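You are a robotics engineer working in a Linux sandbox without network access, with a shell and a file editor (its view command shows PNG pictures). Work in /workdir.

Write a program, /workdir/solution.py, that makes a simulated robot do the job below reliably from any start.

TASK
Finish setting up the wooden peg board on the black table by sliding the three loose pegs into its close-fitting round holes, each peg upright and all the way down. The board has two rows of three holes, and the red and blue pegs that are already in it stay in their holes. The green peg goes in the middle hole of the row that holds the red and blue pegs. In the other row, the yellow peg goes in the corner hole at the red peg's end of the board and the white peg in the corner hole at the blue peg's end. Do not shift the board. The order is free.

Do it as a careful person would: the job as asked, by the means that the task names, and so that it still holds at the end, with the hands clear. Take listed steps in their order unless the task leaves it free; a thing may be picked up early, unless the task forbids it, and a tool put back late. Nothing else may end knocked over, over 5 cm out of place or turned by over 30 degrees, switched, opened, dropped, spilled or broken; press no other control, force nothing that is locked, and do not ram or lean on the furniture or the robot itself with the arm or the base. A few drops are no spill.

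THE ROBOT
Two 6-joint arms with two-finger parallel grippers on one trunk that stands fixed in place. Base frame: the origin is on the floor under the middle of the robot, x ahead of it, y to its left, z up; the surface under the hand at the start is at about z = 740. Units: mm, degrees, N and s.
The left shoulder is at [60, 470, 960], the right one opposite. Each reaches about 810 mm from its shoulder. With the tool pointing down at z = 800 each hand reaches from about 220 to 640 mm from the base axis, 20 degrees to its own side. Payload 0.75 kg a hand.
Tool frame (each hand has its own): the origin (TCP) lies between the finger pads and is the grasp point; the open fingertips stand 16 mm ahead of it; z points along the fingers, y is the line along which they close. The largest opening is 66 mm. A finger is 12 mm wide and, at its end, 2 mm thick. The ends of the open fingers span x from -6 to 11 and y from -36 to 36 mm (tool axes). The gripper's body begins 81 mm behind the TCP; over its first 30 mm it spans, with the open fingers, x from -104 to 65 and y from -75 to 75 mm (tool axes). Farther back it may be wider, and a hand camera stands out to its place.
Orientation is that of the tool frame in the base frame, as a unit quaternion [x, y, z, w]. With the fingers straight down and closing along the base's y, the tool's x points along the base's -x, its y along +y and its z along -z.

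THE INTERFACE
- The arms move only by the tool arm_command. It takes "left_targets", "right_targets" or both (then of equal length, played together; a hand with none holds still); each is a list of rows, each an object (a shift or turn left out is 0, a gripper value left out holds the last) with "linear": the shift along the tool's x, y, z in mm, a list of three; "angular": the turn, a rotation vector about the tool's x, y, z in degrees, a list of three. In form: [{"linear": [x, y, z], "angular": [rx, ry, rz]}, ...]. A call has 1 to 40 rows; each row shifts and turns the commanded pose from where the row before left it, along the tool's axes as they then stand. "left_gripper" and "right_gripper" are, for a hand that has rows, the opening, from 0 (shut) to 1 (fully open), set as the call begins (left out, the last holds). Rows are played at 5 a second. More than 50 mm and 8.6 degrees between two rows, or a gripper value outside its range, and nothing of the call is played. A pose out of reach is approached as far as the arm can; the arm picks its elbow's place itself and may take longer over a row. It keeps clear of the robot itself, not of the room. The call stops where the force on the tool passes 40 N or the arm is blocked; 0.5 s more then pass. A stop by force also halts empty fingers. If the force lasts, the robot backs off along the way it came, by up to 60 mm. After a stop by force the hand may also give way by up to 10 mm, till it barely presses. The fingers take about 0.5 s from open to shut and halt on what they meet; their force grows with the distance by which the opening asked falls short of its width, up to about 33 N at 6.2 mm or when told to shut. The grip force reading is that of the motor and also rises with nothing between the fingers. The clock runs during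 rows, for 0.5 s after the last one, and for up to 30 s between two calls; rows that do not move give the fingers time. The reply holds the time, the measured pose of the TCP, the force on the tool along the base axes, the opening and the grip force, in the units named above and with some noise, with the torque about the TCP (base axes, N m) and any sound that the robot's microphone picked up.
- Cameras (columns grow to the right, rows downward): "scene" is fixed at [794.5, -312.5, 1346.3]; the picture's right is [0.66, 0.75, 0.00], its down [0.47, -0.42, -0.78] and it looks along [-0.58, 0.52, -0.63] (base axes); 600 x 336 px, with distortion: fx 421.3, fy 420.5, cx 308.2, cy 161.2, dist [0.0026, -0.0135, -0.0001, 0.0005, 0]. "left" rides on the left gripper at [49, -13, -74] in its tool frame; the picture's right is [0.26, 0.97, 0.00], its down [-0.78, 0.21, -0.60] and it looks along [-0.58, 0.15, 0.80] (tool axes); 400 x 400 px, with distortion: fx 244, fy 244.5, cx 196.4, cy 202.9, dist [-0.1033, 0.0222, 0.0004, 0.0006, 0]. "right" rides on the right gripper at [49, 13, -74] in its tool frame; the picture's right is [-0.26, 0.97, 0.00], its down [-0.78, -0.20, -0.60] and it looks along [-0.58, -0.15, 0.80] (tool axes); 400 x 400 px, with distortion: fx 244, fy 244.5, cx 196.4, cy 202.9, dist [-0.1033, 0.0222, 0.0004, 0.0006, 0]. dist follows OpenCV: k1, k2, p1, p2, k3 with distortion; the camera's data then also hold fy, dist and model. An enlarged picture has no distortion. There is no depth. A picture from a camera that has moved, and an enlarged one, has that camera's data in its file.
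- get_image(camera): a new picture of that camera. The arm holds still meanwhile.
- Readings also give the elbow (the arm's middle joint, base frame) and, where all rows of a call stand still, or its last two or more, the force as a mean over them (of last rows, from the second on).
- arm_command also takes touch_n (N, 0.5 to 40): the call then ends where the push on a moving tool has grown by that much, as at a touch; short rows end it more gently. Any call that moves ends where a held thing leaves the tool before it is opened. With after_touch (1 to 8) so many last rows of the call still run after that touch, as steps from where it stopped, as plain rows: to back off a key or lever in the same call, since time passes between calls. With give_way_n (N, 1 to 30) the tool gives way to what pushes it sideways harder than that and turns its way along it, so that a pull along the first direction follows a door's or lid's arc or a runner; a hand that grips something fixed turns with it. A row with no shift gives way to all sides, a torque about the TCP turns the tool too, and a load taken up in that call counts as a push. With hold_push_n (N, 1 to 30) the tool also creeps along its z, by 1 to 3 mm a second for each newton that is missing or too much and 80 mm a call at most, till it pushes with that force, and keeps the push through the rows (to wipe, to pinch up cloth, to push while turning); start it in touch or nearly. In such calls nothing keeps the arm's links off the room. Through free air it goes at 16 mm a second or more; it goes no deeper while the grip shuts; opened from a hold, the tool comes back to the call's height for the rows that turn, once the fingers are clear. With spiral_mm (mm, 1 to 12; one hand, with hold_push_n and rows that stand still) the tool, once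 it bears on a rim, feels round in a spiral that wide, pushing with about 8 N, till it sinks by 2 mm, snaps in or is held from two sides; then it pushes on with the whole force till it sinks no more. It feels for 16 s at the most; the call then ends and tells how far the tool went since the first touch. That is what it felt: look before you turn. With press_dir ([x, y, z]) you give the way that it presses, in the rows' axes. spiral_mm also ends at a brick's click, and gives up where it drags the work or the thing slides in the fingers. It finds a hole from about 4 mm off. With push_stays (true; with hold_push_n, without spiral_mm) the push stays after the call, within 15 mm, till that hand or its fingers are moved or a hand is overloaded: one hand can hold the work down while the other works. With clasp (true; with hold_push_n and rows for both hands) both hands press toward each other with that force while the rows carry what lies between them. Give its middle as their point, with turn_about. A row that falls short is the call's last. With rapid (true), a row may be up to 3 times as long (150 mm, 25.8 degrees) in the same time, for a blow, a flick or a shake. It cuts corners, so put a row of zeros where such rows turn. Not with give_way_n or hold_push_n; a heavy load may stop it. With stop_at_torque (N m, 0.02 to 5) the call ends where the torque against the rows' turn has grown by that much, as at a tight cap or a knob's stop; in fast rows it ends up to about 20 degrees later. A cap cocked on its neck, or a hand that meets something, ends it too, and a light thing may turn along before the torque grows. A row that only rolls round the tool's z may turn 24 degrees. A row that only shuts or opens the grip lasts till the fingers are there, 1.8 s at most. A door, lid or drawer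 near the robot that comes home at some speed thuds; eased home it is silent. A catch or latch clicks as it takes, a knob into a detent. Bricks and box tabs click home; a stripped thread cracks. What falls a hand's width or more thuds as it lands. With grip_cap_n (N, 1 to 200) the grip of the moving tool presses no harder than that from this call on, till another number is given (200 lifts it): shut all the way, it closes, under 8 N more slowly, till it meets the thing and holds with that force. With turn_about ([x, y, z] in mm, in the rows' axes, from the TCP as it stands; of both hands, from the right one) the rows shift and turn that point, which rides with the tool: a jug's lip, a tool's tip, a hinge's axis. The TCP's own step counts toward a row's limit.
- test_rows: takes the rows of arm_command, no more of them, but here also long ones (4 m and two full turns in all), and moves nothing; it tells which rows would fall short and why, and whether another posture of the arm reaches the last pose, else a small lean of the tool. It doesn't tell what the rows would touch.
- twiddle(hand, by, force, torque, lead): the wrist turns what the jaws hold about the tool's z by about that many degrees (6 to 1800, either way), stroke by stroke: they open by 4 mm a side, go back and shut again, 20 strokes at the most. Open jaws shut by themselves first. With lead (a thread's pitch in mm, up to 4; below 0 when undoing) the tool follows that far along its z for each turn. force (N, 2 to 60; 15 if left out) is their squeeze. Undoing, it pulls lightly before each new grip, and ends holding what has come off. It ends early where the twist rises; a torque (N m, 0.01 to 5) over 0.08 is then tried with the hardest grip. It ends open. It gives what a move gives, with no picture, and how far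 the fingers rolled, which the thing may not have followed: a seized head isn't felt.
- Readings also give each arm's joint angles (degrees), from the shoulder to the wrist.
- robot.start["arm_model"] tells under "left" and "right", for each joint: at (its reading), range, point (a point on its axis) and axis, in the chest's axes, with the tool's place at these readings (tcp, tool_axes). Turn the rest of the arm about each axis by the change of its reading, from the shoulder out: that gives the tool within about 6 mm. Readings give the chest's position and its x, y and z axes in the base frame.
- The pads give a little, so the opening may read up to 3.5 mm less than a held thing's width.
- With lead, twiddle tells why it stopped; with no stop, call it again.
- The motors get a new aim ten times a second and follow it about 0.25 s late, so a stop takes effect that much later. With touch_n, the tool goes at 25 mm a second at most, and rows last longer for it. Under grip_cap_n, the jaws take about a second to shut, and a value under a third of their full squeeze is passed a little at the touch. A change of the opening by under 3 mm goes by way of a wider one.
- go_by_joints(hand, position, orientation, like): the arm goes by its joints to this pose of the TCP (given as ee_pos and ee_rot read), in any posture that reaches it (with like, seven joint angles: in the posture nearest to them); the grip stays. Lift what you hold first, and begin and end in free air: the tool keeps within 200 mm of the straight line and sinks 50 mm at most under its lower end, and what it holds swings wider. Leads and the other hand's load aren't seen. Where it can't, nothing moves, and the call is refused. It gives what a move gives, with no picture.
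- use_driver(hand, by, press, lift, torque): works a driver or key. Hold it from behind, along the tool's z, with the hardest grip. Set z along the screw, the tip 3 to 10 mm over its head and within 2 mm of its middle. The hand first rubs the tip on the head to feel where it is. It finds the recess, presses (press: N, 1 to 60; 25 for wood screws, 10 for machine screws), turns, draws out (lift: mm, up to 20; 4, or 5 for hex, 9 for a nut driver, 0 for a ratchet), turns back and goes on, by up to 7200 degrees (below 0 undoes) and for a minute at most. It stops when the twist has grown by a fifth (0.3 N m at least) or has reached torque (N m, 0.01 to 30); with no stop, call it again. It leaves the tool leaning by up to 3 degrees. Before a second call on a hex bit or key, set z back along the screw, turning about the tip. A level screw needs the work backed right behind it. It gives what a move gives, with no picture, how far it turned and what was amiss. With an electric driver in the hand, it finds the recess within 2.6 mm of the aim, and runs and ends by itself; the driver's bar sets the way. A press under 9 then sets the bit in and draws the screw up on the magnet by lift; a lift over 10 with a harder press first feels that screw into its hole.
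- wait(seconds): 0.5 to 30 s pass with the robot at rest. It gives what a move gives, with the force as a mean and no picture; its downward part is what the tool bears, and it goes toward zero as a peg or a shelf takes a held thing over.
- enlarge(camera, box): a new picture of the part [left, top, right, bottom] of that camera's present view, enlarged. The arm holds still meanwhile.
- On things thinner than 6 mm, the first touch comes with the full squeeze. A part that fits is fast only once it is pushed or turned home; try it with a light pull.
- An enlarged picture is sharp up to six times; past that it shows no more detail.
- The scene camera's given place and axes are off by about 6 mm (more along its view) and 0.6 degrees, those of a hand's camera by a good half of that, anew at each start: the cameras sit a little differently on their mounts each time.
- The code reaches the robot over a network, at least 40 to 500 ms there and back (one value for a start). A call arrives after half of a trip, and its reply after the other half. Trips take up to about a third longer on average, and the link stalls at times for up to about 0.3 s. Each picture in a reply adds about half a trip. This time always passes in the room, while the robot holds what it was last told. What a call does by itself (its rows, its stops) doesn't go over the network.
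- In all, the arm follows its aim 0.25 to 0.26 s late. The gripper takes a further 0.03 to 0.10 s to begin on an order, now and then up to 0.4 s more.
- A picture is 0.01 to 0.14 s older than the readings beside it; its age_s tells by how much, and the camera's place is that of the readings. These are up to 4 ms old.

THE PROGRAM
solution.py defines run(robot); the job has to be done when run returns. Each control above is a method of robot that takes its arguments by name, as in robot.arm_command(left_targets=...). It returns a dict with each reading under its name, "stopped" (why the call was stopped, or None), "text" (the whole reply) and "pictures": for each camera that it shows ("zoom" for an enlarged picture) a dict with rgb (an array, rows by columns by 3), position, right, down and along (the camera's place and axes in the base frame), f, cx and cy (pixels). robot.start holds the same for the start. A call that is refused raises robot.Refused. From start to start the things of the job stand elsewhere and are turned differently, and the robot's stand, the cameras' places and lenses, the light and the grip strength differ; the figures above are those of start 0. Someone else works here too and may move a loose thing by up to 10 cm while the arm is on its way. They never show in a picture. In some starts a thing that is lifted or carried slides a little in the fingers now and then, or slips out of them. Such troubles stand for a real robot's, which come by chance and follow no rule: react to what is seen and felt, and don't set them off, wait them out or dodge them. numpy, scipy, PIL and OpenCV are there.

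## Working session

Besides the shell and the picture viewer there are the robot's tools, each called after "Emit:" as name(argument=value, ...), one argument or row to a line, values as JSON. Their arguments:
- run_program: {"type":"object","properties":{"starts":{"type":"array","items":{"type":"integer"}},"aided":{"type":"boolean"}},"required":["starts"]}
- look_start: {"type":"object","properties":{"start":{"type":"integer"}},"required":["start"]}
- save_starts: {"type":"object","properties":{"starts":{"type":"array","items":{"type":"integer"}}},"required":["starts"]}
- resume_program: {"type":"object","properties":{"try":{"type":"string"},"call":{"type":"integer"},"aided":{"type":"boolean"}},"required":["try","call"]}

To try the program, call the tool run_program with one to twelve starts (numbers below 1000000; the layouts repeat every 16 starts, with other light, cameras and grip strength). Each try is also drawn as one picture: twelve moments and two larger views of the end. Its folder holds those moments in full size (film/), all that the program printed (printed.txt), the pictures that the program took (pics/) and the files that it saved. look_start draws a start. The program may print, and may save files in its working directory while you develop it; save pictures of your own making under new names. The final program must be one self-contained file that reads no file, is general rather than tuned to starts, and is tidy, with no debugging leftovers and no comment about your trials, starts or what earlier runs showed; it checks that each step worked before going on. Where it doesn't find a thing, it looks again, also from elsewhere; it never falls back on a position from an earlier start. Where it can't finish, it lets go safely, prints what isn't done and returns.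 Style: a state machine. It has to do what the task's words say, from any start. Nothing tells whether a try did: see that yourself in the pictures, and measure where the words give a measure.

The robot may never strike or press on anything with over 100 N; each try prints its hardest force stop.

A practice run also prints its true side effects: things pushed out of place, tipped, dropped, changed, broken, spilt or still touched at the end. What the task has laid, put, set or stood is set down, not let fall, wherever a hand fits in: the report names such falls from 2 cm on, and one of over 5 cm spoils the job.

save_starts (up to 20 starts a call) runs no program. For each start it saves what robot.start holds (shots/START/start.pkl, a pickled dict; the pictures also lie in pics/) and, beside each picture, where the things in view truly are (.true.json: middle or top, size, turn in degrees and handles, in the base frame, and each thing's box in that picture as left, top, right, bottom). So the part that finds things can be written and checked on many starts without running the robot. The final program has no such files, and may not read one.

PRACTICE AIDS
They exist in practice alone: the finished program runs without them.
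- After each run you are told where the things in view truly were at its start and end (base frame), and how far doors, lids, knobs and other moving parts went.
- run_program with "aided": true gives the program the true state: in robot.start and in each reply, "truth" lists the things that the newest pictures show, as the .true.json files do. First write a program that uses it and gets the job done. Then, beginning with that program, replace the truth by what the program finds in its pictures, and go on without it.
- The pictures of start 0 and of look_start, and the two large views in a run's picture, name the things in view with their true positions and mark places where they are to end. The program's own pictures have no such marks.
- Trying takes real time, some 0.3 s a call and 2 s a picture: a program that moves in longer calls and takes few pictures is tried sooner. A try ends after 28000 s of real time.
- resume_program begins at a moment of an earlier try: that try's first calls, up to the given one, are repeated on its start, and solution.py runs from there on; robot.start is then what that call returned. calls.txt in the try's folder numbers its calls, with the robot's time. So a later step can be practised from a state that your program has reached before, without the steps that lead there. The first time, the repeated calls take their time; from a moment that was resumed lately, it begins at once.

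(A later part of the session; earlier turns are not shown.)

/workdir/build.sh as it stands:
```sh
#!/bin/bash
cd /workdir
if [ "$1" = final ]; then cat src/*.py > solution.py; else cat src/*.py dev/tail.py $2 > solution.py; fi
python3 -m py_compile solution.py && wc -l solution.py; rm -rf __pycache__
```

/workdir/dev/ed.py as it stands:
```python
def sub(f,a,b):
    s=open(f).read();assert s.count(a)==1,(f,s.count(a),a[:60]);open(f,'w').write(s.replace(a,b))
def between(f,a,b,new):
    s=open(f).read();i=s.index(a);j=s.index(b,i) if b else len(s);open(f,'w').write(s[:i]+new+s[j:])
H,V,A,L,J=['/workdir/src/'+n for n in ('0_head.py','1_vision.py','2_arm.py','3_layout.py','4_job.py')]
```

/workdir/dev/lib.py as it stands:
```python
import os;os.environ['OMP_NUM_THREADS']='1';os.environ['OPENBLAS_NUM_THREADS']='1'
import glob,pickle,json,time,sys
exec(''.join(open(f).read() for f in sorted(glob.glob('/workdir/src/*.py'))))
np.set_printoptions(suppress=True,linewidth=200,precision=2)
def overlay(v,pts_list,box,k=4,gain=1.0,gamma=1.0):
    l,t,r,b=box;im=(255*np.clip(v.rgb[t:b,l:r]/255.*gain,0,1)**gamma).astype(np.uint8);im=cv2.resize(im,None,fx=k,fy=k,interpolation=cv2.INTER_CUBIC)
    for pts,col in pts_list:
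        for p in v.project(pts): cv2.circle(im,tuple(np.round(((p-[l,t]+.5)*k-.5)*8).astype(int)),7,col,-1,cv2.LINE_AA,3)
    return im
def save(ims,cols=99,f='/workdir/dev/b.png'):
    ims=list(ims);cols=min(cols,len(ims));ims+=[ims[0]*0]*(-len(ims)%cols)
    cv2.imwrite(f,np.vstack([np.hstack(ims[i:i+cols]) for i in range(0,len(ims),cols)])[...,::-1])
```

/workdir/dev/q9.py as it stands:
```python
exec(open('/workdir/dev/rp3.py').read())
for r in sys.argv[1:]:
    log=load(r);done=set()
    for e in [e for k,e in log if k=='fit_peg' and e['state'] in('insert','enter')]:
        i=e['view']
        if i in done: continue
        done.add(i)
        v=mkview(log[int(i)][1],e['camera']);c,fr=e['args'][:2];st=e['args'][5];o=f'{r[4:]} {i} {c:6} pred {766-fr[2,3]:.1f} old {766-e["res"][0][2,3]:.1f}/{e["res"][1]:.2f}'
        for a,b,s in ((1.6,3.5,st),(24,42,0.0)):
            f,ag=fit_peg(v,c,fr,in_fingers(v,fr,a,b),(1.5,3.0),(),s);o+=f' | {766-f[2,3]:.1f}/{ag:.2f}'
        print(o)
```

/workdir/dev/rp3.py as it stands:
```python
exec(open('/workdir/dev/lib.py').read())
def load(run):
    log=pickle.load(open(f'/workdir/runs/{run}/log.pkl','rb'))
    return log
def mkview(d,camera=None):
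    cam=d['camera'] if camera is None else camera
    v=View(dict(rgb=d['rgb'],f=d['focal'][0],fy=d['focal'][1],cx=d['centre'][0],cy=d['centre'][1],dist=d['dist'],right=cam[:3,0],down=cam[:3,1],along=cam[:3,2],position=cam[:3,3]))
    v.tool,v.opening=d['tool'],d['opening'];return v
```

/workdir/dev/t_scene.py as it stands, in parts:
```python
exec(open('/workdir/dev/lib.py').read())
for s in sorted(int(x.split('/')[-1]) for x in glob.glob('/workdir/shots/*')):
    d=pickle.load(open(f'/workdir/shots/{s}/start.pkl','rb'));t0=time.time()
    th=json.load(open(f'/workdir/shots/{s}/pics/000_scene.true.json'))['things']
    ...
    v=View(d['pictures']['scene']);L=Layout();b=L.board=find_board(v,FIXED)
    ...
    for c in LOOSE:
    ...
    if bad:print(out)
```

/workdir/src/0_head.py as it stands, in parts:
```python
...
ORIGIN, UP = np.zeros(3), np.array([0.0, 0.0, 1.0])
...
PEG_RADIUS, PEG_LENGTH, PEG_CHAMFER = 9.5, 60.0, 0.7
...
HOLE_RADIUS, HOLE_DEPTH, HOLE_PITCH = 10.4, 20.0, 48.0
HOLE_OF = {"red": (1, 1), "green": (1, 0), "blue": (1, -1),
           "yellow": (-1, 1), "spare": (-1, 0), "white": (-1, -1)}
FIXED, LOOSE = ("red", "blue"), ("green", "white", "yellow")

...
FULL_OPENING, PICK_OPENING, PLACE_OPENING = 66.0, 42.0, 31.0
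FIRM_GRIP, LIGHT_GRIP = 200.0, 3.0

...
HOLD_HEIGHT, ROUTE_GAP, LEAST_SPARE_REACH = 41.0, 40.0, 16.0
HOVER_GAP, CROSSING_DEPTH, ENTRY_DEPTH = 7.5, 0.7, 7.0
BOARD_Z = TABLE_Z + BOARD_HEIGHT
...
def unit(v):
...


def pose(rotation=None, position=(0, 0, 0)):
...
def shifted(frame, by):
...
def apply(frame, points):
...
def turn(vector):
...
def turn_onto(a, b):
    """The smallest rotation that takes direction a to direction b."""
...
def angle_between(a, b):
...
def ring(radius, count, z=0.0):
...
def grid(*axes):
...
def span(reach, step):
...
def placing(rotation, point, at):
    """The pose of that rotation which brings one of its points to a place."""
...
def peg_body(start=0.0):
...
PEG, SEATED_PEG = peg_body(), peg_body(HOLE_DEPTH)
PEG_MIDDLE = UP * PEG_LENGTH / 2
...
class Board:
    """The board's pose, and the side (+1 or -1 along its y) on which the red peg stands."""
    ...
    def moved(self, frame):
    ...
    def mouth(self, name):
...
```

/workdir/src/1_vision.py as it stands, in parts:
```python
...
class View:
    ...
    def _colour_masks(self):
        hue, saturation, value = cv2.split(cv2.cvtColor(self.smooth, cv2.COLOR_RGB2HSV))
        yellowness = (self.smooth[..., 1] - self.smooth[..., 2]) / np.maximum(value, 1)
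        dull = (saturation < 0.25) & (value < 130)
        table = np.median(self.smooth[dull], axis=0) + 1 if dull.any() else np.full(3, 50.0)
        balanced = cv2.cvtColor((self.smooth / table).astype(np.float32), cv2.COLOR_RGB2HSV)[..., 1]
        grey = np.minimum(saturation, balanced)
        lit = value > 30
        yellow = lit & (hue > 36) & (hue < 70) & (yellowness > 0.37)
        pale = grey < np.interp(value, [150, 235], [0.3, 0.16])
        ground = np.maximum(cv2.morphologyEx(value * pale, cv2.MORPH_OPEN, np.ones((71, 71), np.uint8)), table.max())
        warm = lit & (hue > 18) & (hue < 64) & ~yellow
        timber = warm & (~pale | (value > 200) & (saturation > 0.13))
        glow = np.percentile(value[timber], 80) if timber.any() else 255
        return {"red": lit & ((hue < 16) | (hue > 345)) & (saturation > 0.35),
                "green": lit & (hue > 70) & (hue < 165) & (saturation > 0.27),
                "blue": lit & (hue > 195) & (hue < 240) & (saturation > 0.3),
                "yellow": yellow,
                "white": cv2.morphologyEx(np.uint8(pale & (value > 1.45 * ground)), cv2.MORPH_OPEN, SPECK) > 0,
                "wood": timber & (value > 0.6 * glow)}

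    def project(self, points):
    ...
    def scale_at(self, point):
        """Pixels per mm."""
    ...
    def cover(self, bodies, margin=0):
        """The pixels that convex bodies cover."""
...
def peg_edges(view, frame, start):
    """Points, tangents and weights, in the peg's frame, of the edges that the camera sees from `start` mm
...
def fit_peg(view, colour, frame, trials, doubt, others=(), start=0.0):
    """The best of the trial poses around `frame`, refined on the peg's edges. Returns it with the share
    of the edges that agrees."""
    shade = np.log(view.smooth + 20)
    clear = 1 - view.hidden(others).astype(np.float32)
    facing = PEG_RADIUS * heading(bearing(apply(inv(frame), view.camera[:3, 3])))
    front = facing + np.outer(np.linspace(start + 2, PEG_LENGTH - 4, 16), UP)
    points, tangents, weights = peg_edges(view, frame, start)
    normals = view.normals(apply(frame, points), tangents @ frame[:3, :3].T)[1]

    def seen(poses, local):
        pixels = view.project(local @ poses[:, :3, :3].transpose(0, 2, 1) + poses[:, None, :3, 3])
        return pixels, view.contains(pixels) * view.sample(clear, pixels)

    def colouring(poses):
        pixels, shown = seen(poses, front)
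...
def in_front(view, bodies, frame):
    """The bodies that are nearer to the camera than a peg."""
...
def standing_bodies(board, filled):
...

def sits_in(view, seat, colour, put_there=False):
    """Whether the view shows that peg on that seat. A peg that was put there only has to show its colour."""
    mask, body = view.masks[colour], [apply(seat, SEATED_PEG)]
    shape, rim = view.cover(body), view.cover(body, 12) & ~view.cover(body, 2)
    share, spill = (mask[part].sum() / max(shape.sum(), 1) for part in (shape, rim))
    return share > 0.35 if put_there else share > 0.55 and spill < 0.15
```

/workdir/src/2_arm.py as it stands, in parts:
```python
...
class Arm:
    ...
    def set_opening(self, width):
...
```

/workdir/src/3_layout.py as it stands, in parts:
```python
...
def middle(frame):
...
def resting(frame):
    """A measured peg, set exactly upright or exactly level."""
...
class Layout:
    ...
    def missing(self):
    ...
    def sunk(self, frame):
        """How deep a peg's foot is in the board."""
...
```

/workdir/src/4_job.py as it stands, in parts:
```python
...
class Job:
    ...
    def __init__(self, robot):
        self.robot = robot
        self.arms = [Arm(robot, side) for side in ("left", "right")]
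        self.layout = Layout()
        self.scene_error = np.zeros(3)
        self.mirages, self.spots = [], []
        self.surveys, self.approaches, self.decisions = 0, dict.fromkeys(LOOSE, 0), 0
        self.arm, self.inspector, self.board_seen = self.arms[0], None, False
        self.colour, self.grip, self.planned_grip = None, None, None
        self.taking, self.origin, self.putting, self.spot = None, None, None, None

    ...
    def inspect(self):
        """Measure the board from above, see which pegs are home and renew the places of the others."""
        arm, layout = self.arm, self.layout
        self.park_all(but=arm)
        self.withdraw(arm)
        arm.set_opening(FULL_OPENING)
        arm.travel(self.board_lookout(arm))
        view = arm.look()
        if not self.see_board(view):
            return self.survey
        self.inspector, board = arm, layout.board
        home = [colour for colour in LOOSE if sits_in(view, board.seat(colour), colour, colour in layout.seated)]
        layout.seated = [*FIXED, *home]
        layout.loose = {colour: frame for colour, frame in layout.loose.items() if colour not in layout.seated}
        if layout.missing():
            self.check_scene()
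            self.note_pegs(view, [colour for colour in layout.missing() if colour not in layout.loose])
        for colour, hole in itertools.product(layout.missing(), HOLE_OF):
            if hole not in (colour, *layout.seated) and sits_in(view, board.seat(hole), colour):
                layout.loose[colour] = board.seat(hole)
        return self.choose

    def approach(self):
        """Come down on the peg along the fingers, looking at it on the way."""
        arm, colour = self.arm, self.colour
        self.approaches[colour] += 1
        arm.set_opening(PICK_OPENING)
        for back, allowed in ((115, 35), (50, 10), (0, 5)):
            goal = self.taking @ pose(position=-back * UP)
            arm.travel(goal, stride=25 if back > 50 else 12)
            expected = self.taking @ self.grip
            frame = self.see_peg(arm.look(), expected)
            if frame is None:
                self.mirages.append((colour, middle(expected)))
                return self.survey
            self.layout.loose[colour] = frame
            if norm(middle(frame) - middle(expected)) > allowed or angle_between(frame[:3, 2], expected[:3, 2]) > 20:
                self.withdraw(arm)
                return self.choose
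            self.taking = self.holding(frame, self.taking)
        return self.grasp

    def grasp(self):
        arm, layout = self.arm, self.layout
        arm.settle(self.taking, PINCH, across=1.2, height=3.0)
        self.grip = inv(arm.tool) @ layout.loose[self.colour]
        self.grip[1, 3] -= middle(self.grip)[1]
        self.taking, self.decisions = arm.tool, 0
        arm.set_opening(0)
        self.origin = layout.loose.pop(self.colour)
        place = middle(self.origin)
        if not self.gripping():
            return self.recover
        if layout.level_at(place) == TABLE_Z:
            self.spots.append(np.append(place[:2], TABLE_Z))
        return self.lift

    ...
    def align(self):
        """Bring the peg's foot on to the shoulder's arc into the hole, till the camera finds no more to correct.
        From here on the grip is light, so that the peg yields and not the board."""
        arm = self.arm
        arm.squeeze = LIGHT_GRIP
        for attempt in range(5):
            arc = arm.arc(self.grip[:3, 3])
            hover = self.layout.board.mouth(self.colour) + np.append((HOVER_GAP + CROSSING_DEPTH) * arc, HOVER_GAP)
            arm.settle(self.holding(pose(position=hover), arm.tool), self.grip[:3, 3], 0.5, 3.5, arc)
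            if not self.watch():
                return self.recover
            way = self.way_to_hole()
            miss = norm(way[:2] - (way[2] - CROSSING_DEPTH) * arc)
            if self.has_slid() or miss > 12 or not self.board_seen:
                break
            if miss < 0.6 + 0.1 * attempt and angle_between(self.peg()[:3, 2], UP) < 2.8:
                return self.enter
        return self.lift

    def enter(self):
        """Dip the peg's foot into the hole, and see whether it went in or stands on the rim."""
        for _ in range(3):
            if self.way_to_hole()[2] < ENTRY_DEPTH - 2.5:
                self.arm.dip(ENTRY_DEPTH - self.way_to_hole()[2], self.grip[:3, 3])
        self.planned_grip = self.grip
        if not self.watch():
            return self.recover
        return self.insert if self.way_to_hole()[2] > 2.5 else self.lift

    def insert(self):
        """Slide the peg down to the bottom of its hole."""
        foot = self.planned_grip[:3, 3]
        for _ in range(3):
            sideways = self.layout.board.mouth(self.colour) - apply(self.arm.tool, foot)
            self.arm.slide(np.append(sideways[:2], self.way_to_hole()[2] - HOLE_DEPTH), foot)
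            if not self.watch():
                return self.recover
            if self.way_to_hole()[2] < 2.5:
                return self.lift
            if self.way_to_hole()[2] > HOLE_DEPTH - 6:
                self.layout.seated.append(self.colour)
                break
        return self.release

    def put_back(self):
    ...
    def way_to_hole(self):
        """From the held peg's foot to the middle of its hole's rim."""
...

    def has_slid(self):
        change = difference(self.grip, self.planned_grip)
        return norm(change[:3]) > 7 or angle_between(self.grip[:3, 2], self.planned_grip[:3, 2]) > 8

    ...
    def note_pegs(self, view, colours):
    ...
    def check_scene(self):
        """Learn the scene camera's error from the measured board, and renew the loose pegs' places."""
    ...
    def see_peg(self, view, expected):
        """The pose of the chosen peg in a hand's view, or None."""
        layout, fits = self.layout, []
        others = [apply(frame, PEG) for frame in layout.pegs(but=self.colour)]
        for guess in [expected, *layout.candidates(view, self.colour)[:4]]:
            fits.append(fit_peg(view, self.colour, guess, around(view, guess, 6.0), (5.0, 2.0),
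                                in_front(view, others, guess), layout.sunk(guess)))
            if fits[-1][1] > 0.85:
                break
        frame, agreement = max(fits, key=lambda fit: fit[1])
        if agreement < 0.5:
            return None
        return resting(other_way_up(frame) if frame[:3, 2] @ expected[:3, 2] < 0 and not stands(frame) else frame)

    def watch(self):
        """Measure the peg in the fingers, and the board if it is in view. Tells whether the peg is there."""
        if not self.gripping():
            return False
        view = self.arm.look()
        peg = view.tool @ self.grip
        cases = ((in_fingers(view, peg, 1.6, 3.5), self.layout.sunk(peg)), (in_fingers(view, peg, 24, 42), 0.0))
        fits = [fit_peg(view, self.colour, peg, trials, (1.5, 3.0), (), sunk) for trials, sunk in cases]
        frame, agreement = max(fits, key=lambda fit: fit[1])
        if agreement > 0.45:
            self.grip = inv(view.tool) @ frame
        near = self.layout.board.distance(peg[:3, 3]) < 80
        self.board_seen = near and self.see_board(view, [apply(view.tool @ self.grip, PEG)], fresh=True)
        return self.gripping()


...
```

View /workdir/dev/b.png

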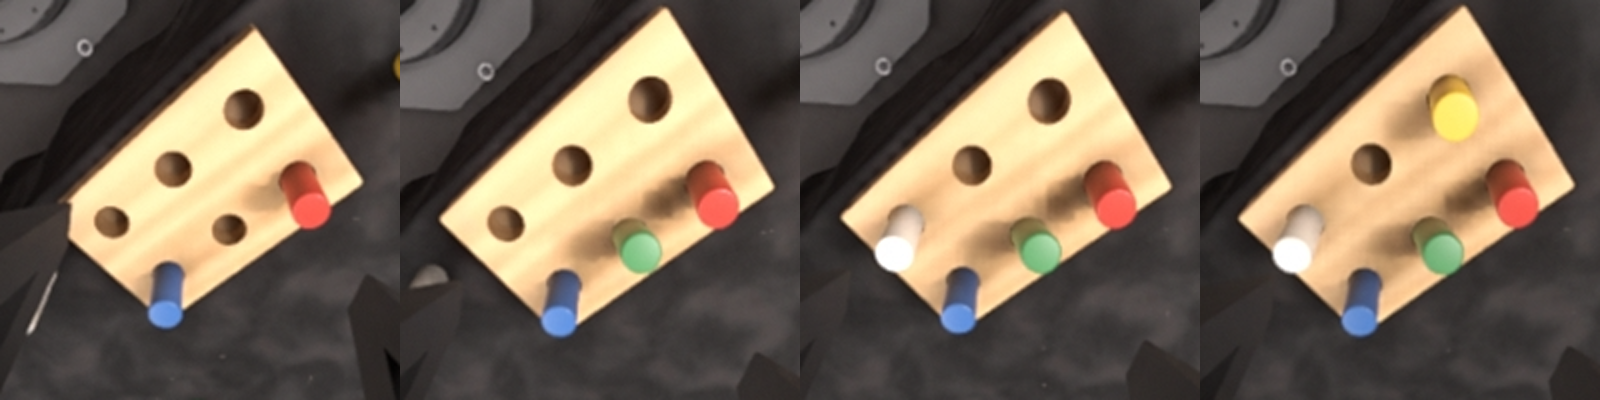

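```bash
cd /workdir; cat > dev/q10.py <<'EOF'
exec(open('/workdir/dev/rp3.py').read())
ims=[]
for arg in sys.argv[1:]:
    r,ids=arg.split(':');log=load(r)
    for i in ids.split(','):
        es=[e for k,e in log if k=='fit_peg' and e['view']==int(i)]
        v=mkview(log[int(i)][1],es[0]['camera']);out=[]
        for e,col in zip(es,((255,0,255),(0,255,255))):
            f=e['res'][0];out.append((apply(f,peg_edges(v,f,e['args'][5])[0]),col))
        ims.append(overlay(v,out,(145,60,255,290),3,gamma=.7))
save(ims)
EOF
grep -n "fit_peg" runs/013_start8/trace.txt | sed -n '12,22p' | cut -c1-120; python3 dev/q10.py 013_start8:84,93,100,268 013_start6:88 2>&1 | tail -1; cat > /tmp/q.py <<'EOF'
exec(open('/workdir/dev/rp3.py').read())
for r in sys.argv[1:]:
    for k,e in load(r):
        if k=='move' and e['state']=='enter': print(r[4:],'want',e['want'],'err',e['err'],'dq',e['dq'],'lead',e['lead'])
EOF
python3 /tmp/q.py 013_start8 013_start6 013_start7 013_start9
```

```text
47:[59]     fit_peg v73 green [357.1 157.4 776.3] d[ 0.1 -0.  -0.3] ax[0. 0.] ag 0.84
48:[59]     fit_peg v73 green [357.1 157.4 776.3] d[ 0.1 -0.  -0.3] ax[0. 0.] ag 0.84
53:[68]     fit_peg v84 green [356.5 156.9 776.1] d[-0.  -0.1 -0.2] ax[ 0.4 -0.2] ag 0.83
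54:[68]     fit_peg v84 green [356.5 156.9 776.1] d[-0.  -0.1 -0.2] ax[ 0.4 -0.2] ag 0.83
60:[74]     fit_peg v93 green [355.7 160.6 762.8] d[ 4.1 -1.7  2.7] ax[-1.4  0.6] ag 0.62
61:[74]     fit_peg v93 green [352.8 161.8 763.6] d[ 1.2 -0.5  3.6] ax[ 1.  -0.1] ag 0.53
66:[77]     fit_peg v100 green [358.7 159.3 745.2] d[ 2.3 -1.4  1.7] ax[-3.4  4. ] ag 0.11
67:[77]     fit_peg v100 green [355.7 162.  760.8] d[-0.6  1.3 17.3] ax[ 1.3 -0.2] ag 0.25
80:[94]     fit_peg v120 white [302.2  41.8 745.3] d[1.  1.  5.3] ax[-0.   0.5] ag 0.95
82:[98]     fit_peg v125 white [302.4  40.5 743.6] d[ 0.2 -1.5 -1.7] ax[-0.   0.6] ag 0.93
84:[101]     fit_peg v130 white [302.9  39.3 741.8] d[ 0.5 -1.5 -1.8] ax[0.  0.5] ag 0.94
start8 want [ -7.35  -0.03 -17.51] err [0.55 1.17 2.54] dq [-0.2  2.  -0.1  0.1  0.2 -0.3] lead [ 0.15 -0.36  0.27  1.07 -0.32 -0.47]
start8 want [-1.17 -0.   -2.54] err [ 0.66 -0.86  1.06] dq [ 0.1  0.2  0.   0.2 -0.1 -0.1] lead [ 0.05 -0.39  0.27  0.87 -0.22 -0.37]
start8 want [ -6.75  -0.01 -16.27] err [-0.01 -0.18 -0.16] dq [ 0.   2.1  0.   0.1 -0.1 -0.2] lead [-0.06 -1.03  0.28  1.16  0.03 -0.93]
start8 want [ -7.46  -0.13 -14.8 ] err [ 1.32 -0.72  2.28] dq [-0.1  2.   0.   0.5 -0.2 -0.8] lead [-0.01 -0.57  0.38  0.85  0.24 -0.32]
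start8 want [ -6.35  -0.04 -12.39] err [-1.1   0.16 -0.17] dq [ 0.1  2.  -0.1 -0.2  0.2  0.3] lead [-0.16 -0.97  0.25  1.18  0.32 -0.97]
start6 want [ -4.33   0.07 -13.7 ] err [2.9  0.12 6.61] dq [ 0.   0.7 -0.1  0.  -0.2  0. ] lead [ 0.01  0.1   0.07  0.51 -0.17 -0.3 ]
start6 want [-2.17  0.04 -6.61] err [ 1.06 -0.8   2.52] dq [-0.1  0.6 -0.2  0.   0.2 -0.1] lead [ 0.11 -0.21  0.27  0.51 -0.37 -0.2 ]
start6 want [-0.85  0.01 -2.52] err [ 0.93 -0.05  0.63] dq [ 0.   0.2  0.   0.1 -0.2  0. ] lead [ 0.11 -0.19  0.27  0.41 -0.17 -0.2 ]
start6 want [ -4.19   0.07 -13.17] err [-0.59 -0.65 -2.6 ] dq [-0.1  1.5  0.1  0.  -0.3 -0.1] lead [ 0.06 -0.98  0.    0.52  0.23 -0.06]
start6 want [ -5.4   -0.31 -15.05] err [1.51 0.16 0.66] dq [ 0.   1.6 -0.1 -0.1 -0.2  0.1] lead [ 0.07 -0.36  0.29  0.52 -0.36 -0.37]
start6 want [ -5.76  -0.18 -12.79] err [1.24 0.36 2.1 ] dq [-0.1  1.5  0.   0.  -0.1 -0.2] lead [-0.04  0.01  0.01  0.11 -0.07 -0.14]
start7 want [ -5.21  -0.15 -16.75] err [1.42 0.61 5.14] dq [ 0.1  1.1  0.1  0.  -0.2  0.1] lead [-0.02  0.02 -0.05  0.4   0.03 -0.33]
start7 want [-1.71 -0.05 -5.14] err [1.63 0.1  3.04] dq [ 0.   0.2 -0.1  0.   0.   0.1] lead [-0.02  0.04  0.05  0.4   0.03 -0.43]
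start7 want [-1.02 -0.03 -3.04] err [-2.3   0.16 -5.64] dq [ 0.   1.  -0.3  0.   0.4  0. ] lead [-0.02 -0.83  0.35  0.4  -0.37 -0.43]
start7 want [ -5.1   -0.12 -14.46] err [ 0.48  0.45 -0.12] dq [ 0.   1.6 -0.1  0.2 -0.1 -0.1] lead [ 0.04 -0.61  0.07  0.39 -0.24  0.05]
start7 want [ -5.43   0.06 -13.22] err [-0.8  -0.31 -2.85] dq [ 0.1  2.2 -0.2 -0.2  0.   0.4] lead [ 0.19 -0.78  0.36  0.71 -0.1  -0.3 ]
start9 want [ -4.98   0.01 -15.4 ] err [-1.32 -1.12 -2.01] dq [-0.1  1.8 -0.3 -0.2  0.4  0. ] lead [ 0.11 -0.74  0.38  0.26 -0.66  0.03]
start9 want [ -5.03   0.04 -13.75] err [ 1.28 -1.75  0.79] dq [-0.1  1.4 -0.1 -0.2 -0.1 -0.2] lead [ 0.11 -0.1   0.28  0.26 -0.07  0.04]
start9 want [ -5.68  -0.06 -15.87] err [-0.23 -0.4   1.26] dq [-0.1  1.6  0.1  0.1  0.   0. ] lead [ 0.15 -0.4   0.34  0.09 -0.06 -0.11]
start9 want [ -6.21   0.16 -15.06] err [0.21 0.14 0.54] dq [-0.1  1.8  0.   0.4  0.1 -0.4] lead [ 0.08 -0.21 -0.12  0.28  0.09 -0.  ]
```

View /workdir/dev/b.png

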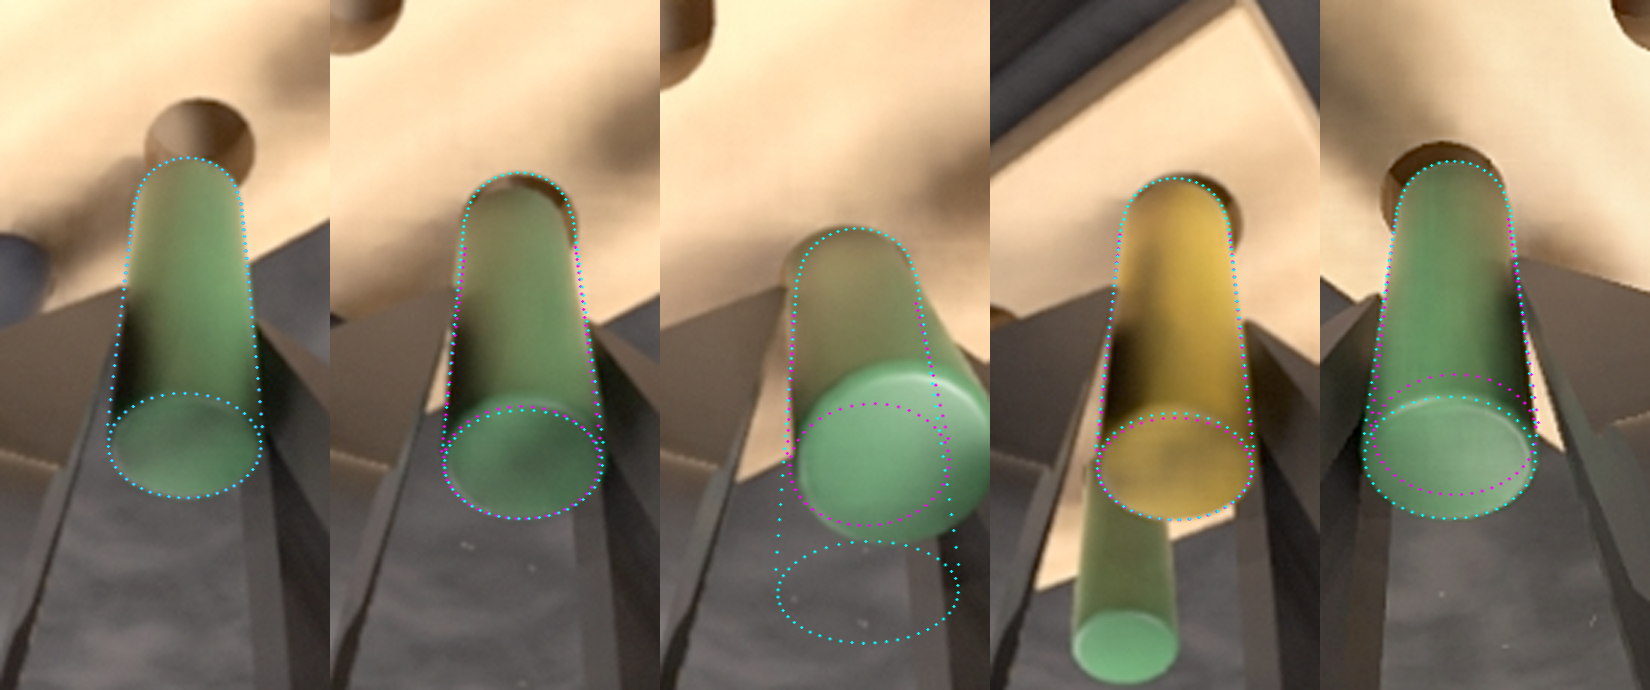

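```bash
cd /workdir; cat > /tmp/e.py <<'EOF'
exec(open('/workdir/dev/ed.py').read())
between(V,'def sits_in(',None,'''def peg_in_hole(view, board, hole, colour, filled):
    """The pose of that peg if the view shows it in that hole, all the way down or wedged askew, or None."""
    seat, mask = board.seat(hole), view.masks[colour]
    if mask[view.cover([apply(seat, SEATED_PEG)])].sum() < 100 * view.scale_at(seat[:3, 3]) ** 2:
        return None
    poses = [shifted(seat, shift) for shift in grid(span(2.4, 0.8), span(2.4, 0.8), [0])]
    poses += [placing(turn(tilt * axis), depth * UP, board.mouth(hole)) for tilt, depth in WEDGES for axis in ring(1, 30)]
    others = in_front(view, standing_bodies(board, [name for name in filled if name != hole]), seat)
    frame, agreement = fit_peg(view, colour, seat, np.array(poses), (1.5, 2.0), others, HOLE_DEPTH)
    body = [apply(frame, peg_body(BOARD_Z - frame[2, 3]))]
    shape, border = view.cover(body), view.cover(body, 12) & ~view.cover(body, 2)
    share, spill = (mask[part].sum() / max(shape.sum(), 1) for part in (shape, border))
    return frame if share > 0.45 and (spill < 0.15 or hole in filled) else None
''')
sub(H,'FIXED, LOOSE =','WEDGES = ((11, 9.5), (15, 6.5), (20, 5.0))  # tilts and depths at which a peg can stick in a hole\nFIXED, LOOSE =')
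EOF
python3 /tmp/e.py; cat > dev/q5.py <<'EOF'
exec(open('/workdir/dev/rp3.py').read())
ims=[];_f=fit_peg;last=[0]
def fit_peg(*a):
    r=_f(*a);last[0]=r;return r
for run_ in sys.argv[1:]:
  log=load(run_);seen=set()
  for e in [e for k,e in log if k=='fit_board' and e['state']=='inspect' and e['res'][1]>.65][:6]:
    if e['view'] in seen: continue
    seen.add(e['view'])
    v=mkview(log[e['view']][1],e['camera']);b=Board(*e['res'][0][1:]);filled=e['args'][1];o=''
    T=pose(position=UP*766)@inv(b.frame);v.camera=T@v.camera;v.tool=T@v.tool;b=b.moved(T@b.frame);ov=[]
    for colour in LOOSE:
      for hole in HOLE_OF:
        if hole in FIXED: continue
        last[0]=None;fr=peg_in_hole(v,b,hole,colour,filled)
        if last[0] is not None:
            f,ag=last[0];o+=f' | {colour[0]}{"" if hole==colour else "@"+hole} {"NO" if fr is None else ""} d{766-f[2,3]:.0f} t{angle_between(f[:3,2],UP):.0f} {ag:.2f}'
            ov.append((apply(f,peg_edges(v,f,20)[0]),(255,0,255)))
    if o: print(run_[1:],e['view'],''.join(c[0] for c in filled[2:]),o)
    c=np.clip(v.project(b.frame[:3,3]).astype(int),100,300);ims.append(overlay(v,ov,(c[0]-100,c[1]-100,c[0]+100,c[1]+100),2))
save(ims[-8:],4)
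EOF
python3 dev/q5.py 010_start2 010_start3 010_start4 010_start5 012_start3 012_start4 012_start6 013_start6 013_start7 013_start9 013_start8
```

```text
10_start2 92 g  | g  d21 t1 0.71 | y@green NO d20 t1 0.43
10_start2 186 gw  | g  d20 t1 0.67 | w  d20 t1 0.83 | y@green NO d20 t0 0.38
10_start2 253 gwy  | g  d21 t1 0.67 | w  d20 t0 0.69 | y@green NO d20 t1 0.26 | y  d21 t1 0.30
10_start2 280 gw  | g  d21 t1 0.70 | w  d20 t1 0.80 | y@green NO d20 t0 0.41 | y  d21 t1 0.46
10_start2 307 gw  | g  d21 t1 0.71 | w  d20 t1 0.77 | y@green NO d20 t0 0.43 | y  d21 t2 0.48
10_start3 162 g  | g  d20 t0 0.75
10_start3 295 gw  | g  d21 t1 0.84 | w  d20 t3 0.93
10_start3 308 gw  | g  d20 t0 0.69 | w  d20 t2 0.74 | y@green NO d20 t1 0.54
10_start3 375 gwy  | g  d20 t1 0.58 | w  d20 t1 0.72 | y@green NO d20 t1 0.28 | y  d20 t1 0.61
10_start4 91 g  | g  d21 t0 0.65 | y@green NO d5 t21 0.01
10_start4 259 gw  | g  d20 t0 0.67 | w  d21 t1 0.98 | y@green NO d4 t19 0.56
10_start4 336 gwy  | g  d20 t0 0.70 | w  d20 t1 0.97 | y@green NO d5 t20 0.63 | y  d20 t1 0.69
10_start5 12   | w@spare NO d5 t20 0.00
10_start5 88 g  | g  d21 t0 0.67 | w@yellow NO d5 t20 0.03 | w@spare NO d5 t20 0.12 | y@green NO d20 t0 0.04
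10_start5 179 gw  | g  d21 t1 0.76 | w  d20 t1 0.79 | y@green NO d20 t1 0.09
10_start5 192 gw  | g  d21 t0 0.62 | w  d20 t1 0.60 | y@green NO d20 t1 0.74
10_start5 273 gwy  | g  d21 t1 0.62 | w  d20 t0 0.68 | y@green NO d20 t1 0.53 | y  d21 t1 0.27
10_start5 300 gw  | g  d21 t1 0.67 | w  d20 t0 0.59 | y@green NO d20 t0 0.58 | y  d21 t1 0.31
12_start3 92 g  | g  d20 t0 0.76
12_start3 112   | g  d20 t1 0.65 | y@green NO d20 t1 0.46
12_start3 123 g  | g  d20 t0 0.75
12_start3 195 gw  | g  d21 t0 0.79 | w  d20 t2 0.95
12_start3 243 w  | g  d20 t1 0.67 | w  d20 t1 0.62 | y@green NO d20 t1 0.35
12_start4 84 g  | g  d21 t0 0.68 | y@green NO d5 t21 0.04
12_start4 161 gw  | g  d20 t0 0.62 | w  d20 t1 0.73 | y@green NO d5 t20 0.21
12_start4 236 gwy  | g  d21 t1 0.73 | w  d20 t1 0.98 | y@green NO d20 t1 0.17 | y  d20 t0 0.70
12_start4 260 gw  | g  d20 t0 0.66 | w  d20 t1 0.91 | y@green NO d20 t1 0.12 | y  d20 t1 0.75
12_start4 284 gw  | g  d21 t1 0.70 | w  d20 t1 0.98 | y@green NO d20 t1 0.05 | y  d20 t1 0.68
12_start6 238 g  | g  d20 t0 0.67
12_start6 358 gw  | g  d21 t0 0.72 | w  d20 t3 0.98
12_start6 369 gw  | g  d20 t1 0.55 | w  d20 t2 0.79 | y@green NO d20 t1 0.17
12_start6 470 gw  | g  d20 t1 0.73 | w  d20 t2 0.78 | y@green NO d20 t1 0.26
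12_start6 577 gwy  | g  d20 t0 0.67 | w  d20 t1 0.80 | y@green NO d20 t1 0.31 | y  d21 t3 0.89
13_start6 147 g  | g  d20 t1 0.57
13_start6 227 gw  | g  d20 t1 0.57 | w  d20 t2 0.89
13_start6 238 gw  | g  d21 t1 0.68 | w  d20 t2 0.86 | y@green NO d20 t0 0.23
13_start6 314 gwy  | g  d21 t1 0.68 | w  d20 t1 0.77 | y@green NO d20 t1 0.39 | y  d21 t3 0.94
13_start7 12   | w@yellow NO d4 t21 0.12 | w@spare NO d6 t15 0.00
13_start7 122 g  | g  d21 t0 0.76 | w@yellow NO d5 t20 0.16 | w@spare NO d6 t15 0.00
13_start7 206 gw  | g  d21 t0 0.70 | w@yellow NO d4 t20 0.10 | w  d20 t3 0.97
13_start7 217 gw  | g  d20 t1 0.70 | w  d20 t1 0.56
13_start7 334 gwy  | g  d20 t1 0.80 | w  d20 t1 0.78 | y  d21 t1 0.59
13_start9 90 g  | g  d21 t1 0.69
13_start9 235 gw  | g  d20 t1 0.69 | w  d21 t2 0.84
13_start9 246 gw  | g  d20 t0 0.68 | w  d20 t2 0.74 | y@green NO d20 t1 0.26
13_start9 321 gwy  | g  d21 t1 0.67 | w  d20 t2 0.75 | y@green NO d20 t0 0.13 | y  d20 t2 0.91
13_start8 111 g  | g NO d9 t11 0.18
13_start8 204 gw  | g NO d9 t11 0.21 | w  d20 t1 0.83
13_start8 326 gwy  | g NO d9 t11 0.20 | w  d20 t1 0.80 | y  d21 t1 0.46
```

```bash
cd /workdir; cat > /tmp/q.py <<'EOF'
exec(open('/workdir/dev/rp3.py').read())
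log=load('013_start8');ims=[]
for e in [e for k,e in log if k=='fit_board' and e['state']=='inspect' and e['view'] in (111,326)]:
    v=mkview(log[e['view']][1],e['camera']);b=Board(*e['res'][0][1:]);filled=e['args'][1]
    T=pose(position=UP*766)@inv(b.frame);v.camera=T@v.camera;v.tool=T@v.tool;b=b.moved(T@b.frame)
    seat=b.seat('green');poses=[placing(turn(tilt * axis), depth * UP, b.mouth('green')) for tilt, depth in WEDGES for axis in ring(1, 30)]
    f,ag=fit_peg(v,'green',seat,np.array(poses),(1.5,2.),(),20);print(middle(f)-b.mouth('green'),ag)
    tr=placing(turn_onto(UP,unit(np.array([-3,5,23.]))),PEG_MIDDLE,b.mouth('green')+[-3,5,23])
    f2,ag=fit_peg(v,'green',tr,tr[None],(1.5,2.),(),20);print('true',middle(f2)-b.mouth('green'),ag)
    c=v.project(middle(f)).astype(int);box=(c[0]-30,c[1]-30,c[0]+30,c[1]+30)
    ims.append(overlay(v,[(apply(f,peg_edges(v,f,20)[0]),(255,0,255)),(apply(tr,peg_edges(v,tr,20)[0]),(0,0,255))],box,6))
    m=v.rgb.copy();m[v.masks['green']]=(0,255,0);v.rgb=m;ims.append(overlay(v,[],box,6))
save(ims)
EOF
python3 /tmp/q.py
```

```text
[ 3.77  2.39 20.23] 0.17771084337349397
true [-3.6   4.61 22.84] 0.21408370824960563
[ 3.95  3.01 20.1 ] 0.19879518072289154
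true [-3.19  5.23 22.69] 0.07002389377140136
```

View /workdir/dev/b.png

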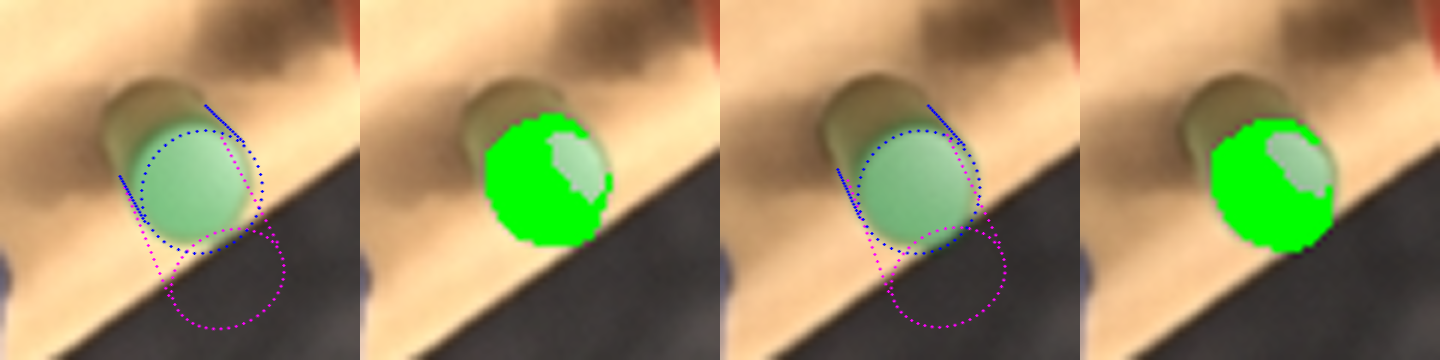

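```bash
cd /workdir; cat > /tmp/e.py <<'EOF'
exec(open('/workdir/dev/ed.py').read())
sub(H,'WEDGES = ((11, 9.5), (15, 6.5), (20, 5.0))  # tilts and depths at which a peg can stick in a hole\n','WEDGES = [(tilt, 100 / tilt) for tilt in range(11, 22)]  # tilts and depths at which a peg can stick in a hole\n')
sub(V,'''    poses += [placing(turn(tilt * axis), depth * UP, board.mouth(hole)) for tilt, depth in WEDGES for axis in ring(1, 30)]
''','''    for (tilt, depth), axis in itertools.product(WEDGES, ring(1, 60)):
        poses.append(placing(turn(tilt * axis), depth * UP, board.mouth(hole)))
''')
sub(V,'''    front = facing + np.outer(np.linspace(start + 2, PEG_LENGTH - 4, 16), UP)
''','''    front = np.vstack([facing + np.outer(np.linspace(start + 2, PEG_LENGTH - 4, 14), UP), ring(6, 10, PEG_LENGTH)])
''')
sub(V,'(hue < 165) & (saturation > 0.27)','(hue < 165) & (saturation > np.interp(value, [110, 190], [0.27, 0.18]))')
sub(V,'share > 0.45 and (spill < 0.15 or hole in filled)','share > 0.4 and (spill < 0.15 or hole in filled)')
EOF
python3 /tmp/e.py; python3 dev/q5.py 010_start2 010_start3 010_start4 010_start5 012_start3 012_start4 012_start6 013_start6 013_start7 013_start9 013_start8 > /tmp/o.txt; tail -3 /tmp/o.txt; grep -o "| [gwy][@a-z]* [NO]* d[0-9]* t[0-9]*" /tmp/o.txt | grep -v "@.* NO" | sort | uniq -c; python3 dev/t_scene.py 2>&1 | cut -c1-80 | grep -v "up o[0-9]* | w .* up o[0-9]* | y .* up o" | head;  python3 dev/q9.py 012_start6 013_start8 | head -24
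```

```text
13_start8 111 g  | g  d7 t15 0.64
13_start8 204 gw  | g  d8 t14 0.67 | w  d20 t1 0.83
13_start8 326 gwy  | g  d7 t14 0.60 | w  d20 t1 0.80 | y  d21 t1 0.82
     14 | g  d20 t0
     12 | g  d20 t1
      9 | g  d21 t0
      9 | g  d21 t1
      1 | g  d7 t14
      1 | g  d7 t15
      1 | g  d8 t14
      3 | w  d20 t0
     18 | w  d20 t1
      8 | w  d20 t2
      3 | w  d20 t3
      1 | w  d21 t1
      1 | w  d21 t2
      5 | y  d20 t1
      1 | y  d20 t2
      7 | y  d21 t1
      2 | y  d21 t3
12 m0.89 | g 0.86 e1 up o0 | white NONE | y 0.90 e1 up o0
start6 88 green  pred 3.3 old 1.1/0.76 | 1.2/0.73 | 0.5/0.76
start6 118 green  pred 1.9 old 1.2/0.71 | 1.2/0.71 | 1.2/0.71
start6 146 green  pred 1.2 old 1.0/0.78 | 1.0/0.77 | 1.0/0.77
start6 194 green  pred 0.5 old 0.4/0.69 | 0.4/0.69 | 0.4/0.69
start6 222 green  pred 5.3 old 4.7/0.87 | 5.5/0.72 | 5.0/0.66
start6 228 green  pred 15.0 old 14.8/0.84 | 14.8/0.84 | 13.6/0.58
start6 294 white  pred 4.1 old 0.2/0.46 | 2.3/0.51 | -0.1/0.47
start6 318 white  pred 3.2 old -0.1/0.85 | 1.0/0.24 | 0.2/0.51
start6 342 white  pred 7.5 old 7.6/0.86 | 7.4/0.88 | 7.0/0.57
start6 348 white  pred 19.8 old 13.2/0.36 | 19.9/0.80 | -3.2/0.33
start6 428 yellow pred 3.9 old -2.2/0.38 | 1.0/0.67 | 0.8/0.72
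start6 434 yellow pred 17.7 old 0.9/0.72 | 16.7/0.26 | 0.7/0.76
start6 561 yellow pred 6.1 old 5.9/0.80 | 5.9/0.81 | 22.4/0.35
start6 567 yellow pred 19.4 old 19.3/0.78 | 19.3/0.78 | 17.5/0.33
start8 93 green  pred 5.9 old 3.2/0.62 | 4.2/0.48 | 2.0/0.66
start8 100 green  pred 22.5 old 20.8/0.11 | 23.6/0.31 | 17.0/0.24
start8 186 white  pred 7.3 old 7.1/0.87 | 7.1/0.87 | 7.4/0.72
start8 193 white  pred 19.9 old 19.8/0.92 | 19.8/0.92 | 17.1/0.49
start8 268 yellow pred 4.6 old 2.5/0.81 | 2.8/0.64 | 1.9/0.67
start8 308 yellow pred 7.5 old 8.7/0.71 | 8.7/0.71 | 7.8/0.70
start8 315 yellow pred 20.5 old 18.5/0.77 | 18.5/0.77 | 15.8/0.42
```

```bash
cd /workdir; cat > /tmp/e.py <<'EOF'
exec(open('/workdir/dev/ed.py').read())
between(J,'        self.inspector, board = arm, layout.board\n','    def approach','''        found = {(colour, hole): peg_in_hole(view, layout.board, hole, colour, layout.seated)
                 for colour, hole in itertools.product(LOOSE, HOLE_OF) if hole not in FIXED}
        found = {pair: frame for pair, frame in found.items() if frame is not None}
        home = [colour for (colour, hole), frame in found.items() if hole == colour and layout.sunk(frame) > HOME_DEPTH]
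        self.inspector, layout.seated = arm, [*FIXED, *home]
        layout.loose = {colour: frame for colour, frame in layout.loose.items() if colour not in home}
        if layout.missing():
            self.check_scene()
            self.note_pegs(view, [colour for colour in layout.missing() if colour not in layout.loose])
        layout.loose.update({colour: frame for (colour, hole), frame in found.items() if not {colour, hole} & {*home}})
        return self.choose

''')
sub(H,'HOVER_GAP, CROSSING_DEPTH, ENTRY_DEPTH = 7.5, 0.7, 7.0','HOVER_GAP, CROSSING_GAP, ENTRY_DEPTH, HOME_DEPTH = 7.5, 0.8, 7.0, 14.0')
sub(H,'200.0, 3.0','200.0, 4.0')
sub(J,'(HOVER_GAP + CROSSING_DEPTH)','(HOVER_GAP - CROSSING_GAP)')
sub(J,'(way[2] - CROSSING_DEPTH)','(way[2] + CROSSING_GAP)')
sub(J,'miss > 12 or not self.board_seen:','miss > 12 or not (self.peg_seen and self.board_seen):')
sub(J,'< ENTRY_DEPTH - 2.5:','< ENTRY_DEPTH - 1.8:')
sub(J,'return self.insert if self.way_to_hole()[2] > 2.5 else self.lift','return self.insert if self.entered() else self.lift')
sub(J,'''            if self.way_to_hole()[2] < 2.5:
                return self.lift
            if self.way_to_hole()[2] > HOLE_DEPTH - 6:
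                self.layout.seated.append(self.colour)
                break
        return self.release
''','''            if not self.entered():
                break
            if self.way_to_hole()[2] > HOME_DEPTH:
                self.layout.seated.append(self.colour)
                return self.release
        return self.lift
''')
sub(J,'''    def has_slid(self):''','''    def entered(self):
        return self.peg_seen and self.way_to_hole()[2] > 4

    def has_slid(self):''')
sub(J,'''        if agreement > 0.45:
            self.grip''','''        self.peg_seen = agreement > 0.45
        if self.peg_seen:
            self.grip''')
sub(J,'self.arm, self.inspector, self.board_seen = self.arms[0], None, False','self.arm, self.inspector, self.peg_seen, self.board_seen = self.arms[0], None, False, False')
sub(J,'''        return resting(other_way_up''','''        if layout.sunk(frame):
            return frame
        return resting(other_way_up''')
sub(J,'''        arm.set_opening(0)
        self.origin = layout.loose.pop(self.colour)
''','''        self.origin = layout.loose.pop(self.colour)
        arm.squeeze = LIGHT_GRIP if layout.sunk(self.origin) else FIRM_GRIP
        arm.set_opening(0)
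''')
EOF
python3 /tmp/e.py; ./build.sh dev; grep -n -A14 "\] approach yellow" runs/013_start7/trace.txt | cut -c1-150 | sed 's/  */ /g' | head -30
```

```text
1443 solution.py
149:[158] approach yellow left tcp [309.7 71.9 948.1] w 66.1 grip [ 9.1 -0. 48.4] 10.0
150-[164] ~ travel want [-93.7 81.8 -45.9] err [-1. -1.4 1.7] [0.1 0.1 0.1] b -0.1 0.1 -0.4 0.1 0.0 -0.1 tr 0.87 F9
151-[164] fit_peg v226 yellow [340.6 176.7 744.7] d[-1.2 -2.9 4.7] ax[ 2.5 -1.1] ag 0.98
152-[167] ~ travel want [ 15. -2. -61.1] err [0.8 1.4 0.4] [ 0.2 0.2 -0.3] b 0.0 0.0 -0.3 0.1 0.1 -0.1 tr 0.86 F7
153-[167] fit_peg v231 yellow [344.9 174.4 744.3] d[ 3. -1.7 -0.3] ax[ 2.3 -1.1] ag 0.92
154-[169] ~ travel want [ 12.4 -0.5 -50. ] err [ 1.4 -0.3 -0.9] [-0.3 -0.1 0.5] b 0.0 -0.1 -0.1 0.1 -0.0 -0.1 tr 0.79 F5
155-[169] fit_peg v236 yellow [349.2 172.4 743. ] d[ 3.2 -1.4 -1.2] ax[ 3.1 -1.7] ag 0.96
156-[173] ~ travel want [ 0. 0. 87.4] err [-1.6 0.5 -2.5] [-0.4 -0.1 -0. ] b 0.0 -0.2 -0.2 0.2 0.0 -0.3 tr 0.83 F4
157-[173] choose yellow left tcp [346.5 173.7 877.5] w 41.8 grip [ 9.1 -0. 48.4] 10.0
158-[173] loose {'yellow': ([351.0, 172.0, 773.0], 'up')} ['green', 'white']
159:[173] approach yellow left tcp [346.5 173.7 877.5] w 41.8 grip [ 9.1 -0. 48.4] 10.0
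160-[176] ~ travel want [-14.9 2.8 27.7] err [-0.2 0.5 0.1] [0.1 0.2 0. ] b 0.1 -0.2 -0.3 0.3 0.1 -0.2 tr 0.80 F4
161-[176] fit_peg v244 yellow [341.1 177.4 745.9] d[-9.7 5.9 2.9] ax[ 2.5 -1.2] ag 0.96
162-[180] ~ travel want [ 1.8 -3.7 -61.3] err [ 1.2 -2.1 2.7] [ 0.4 0.4 -0.1] b -0.1 -0.0 -0.3 0.3 0.2 -0.4 tr 0.86 F2
163-[180] fit_peg v249 yellow [344.8 174.5 744.6] d[ 2.4 -2.2 -1.3] ax[ 2.2 -1. ] ag 0.93
164-[182] ~ travel want [ 11.8 2.2 -53.2] err [-1.4 1.7 -0.2] [-0.2 -0.2 0.3] b 0.0 0.0 -0.4 0.3 0.2 -0.4 tr 0.89 F8
165-[182] fit_peg v254 yellow [348.6 172.7 743.1] d[ 2.6 -1.3 -1.5] ax[ 2.7 -1.4] ag 0.92
166-[182] grasp yellow left tcp [346.6 175.7 793.6] w 41.8 grip [ 9.1 -0. 48.4] 10.0
167-[185] ~ trim want [ 5.7 -0.3 0. ] err [2. 0.1 3.1] b 0.0 0.0 -0.4 0.4 -0.1 -0.4 tr 0.89 F5
168-[187] ~ travel want [-2. -0.1 -4.4] err [ 0.9 -0. -1.5] [ 0.2 -0.2 0.1] b 0.0 -0.1 -0.3 0.1 -0.0 -0.4 tr 0.83 F3
169-[188] lift yellow left tcp [351.3 170.6 791.1] w 17.6 grip [ 9.8 0.2 46.7] 10.0
170-[192] ~ slide want [ 0. 0. 40.6] err [ 0.9 -0.9 -0.7] b 0.0 -0.2 -0.3 0.1 0.0 -0.4 tr 0.87 F3
171-[192] fit_peg v264 yellow [349.3 171.8 784.5] d[-1.5 0.7 1.3] ax[ 1.1 -0.3] ag 0.90
172-[192] fit_peg v264 yellow [349.3 171.8 784.5] d[-1.5 0.7 1.3] ax[ 1.1 -0.3] ag 0.90
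173-[192] fit_board v264 [317.8 45.6 767.6] n[ 0.7 -0.6] yaw -4.2 ag 0.83
```

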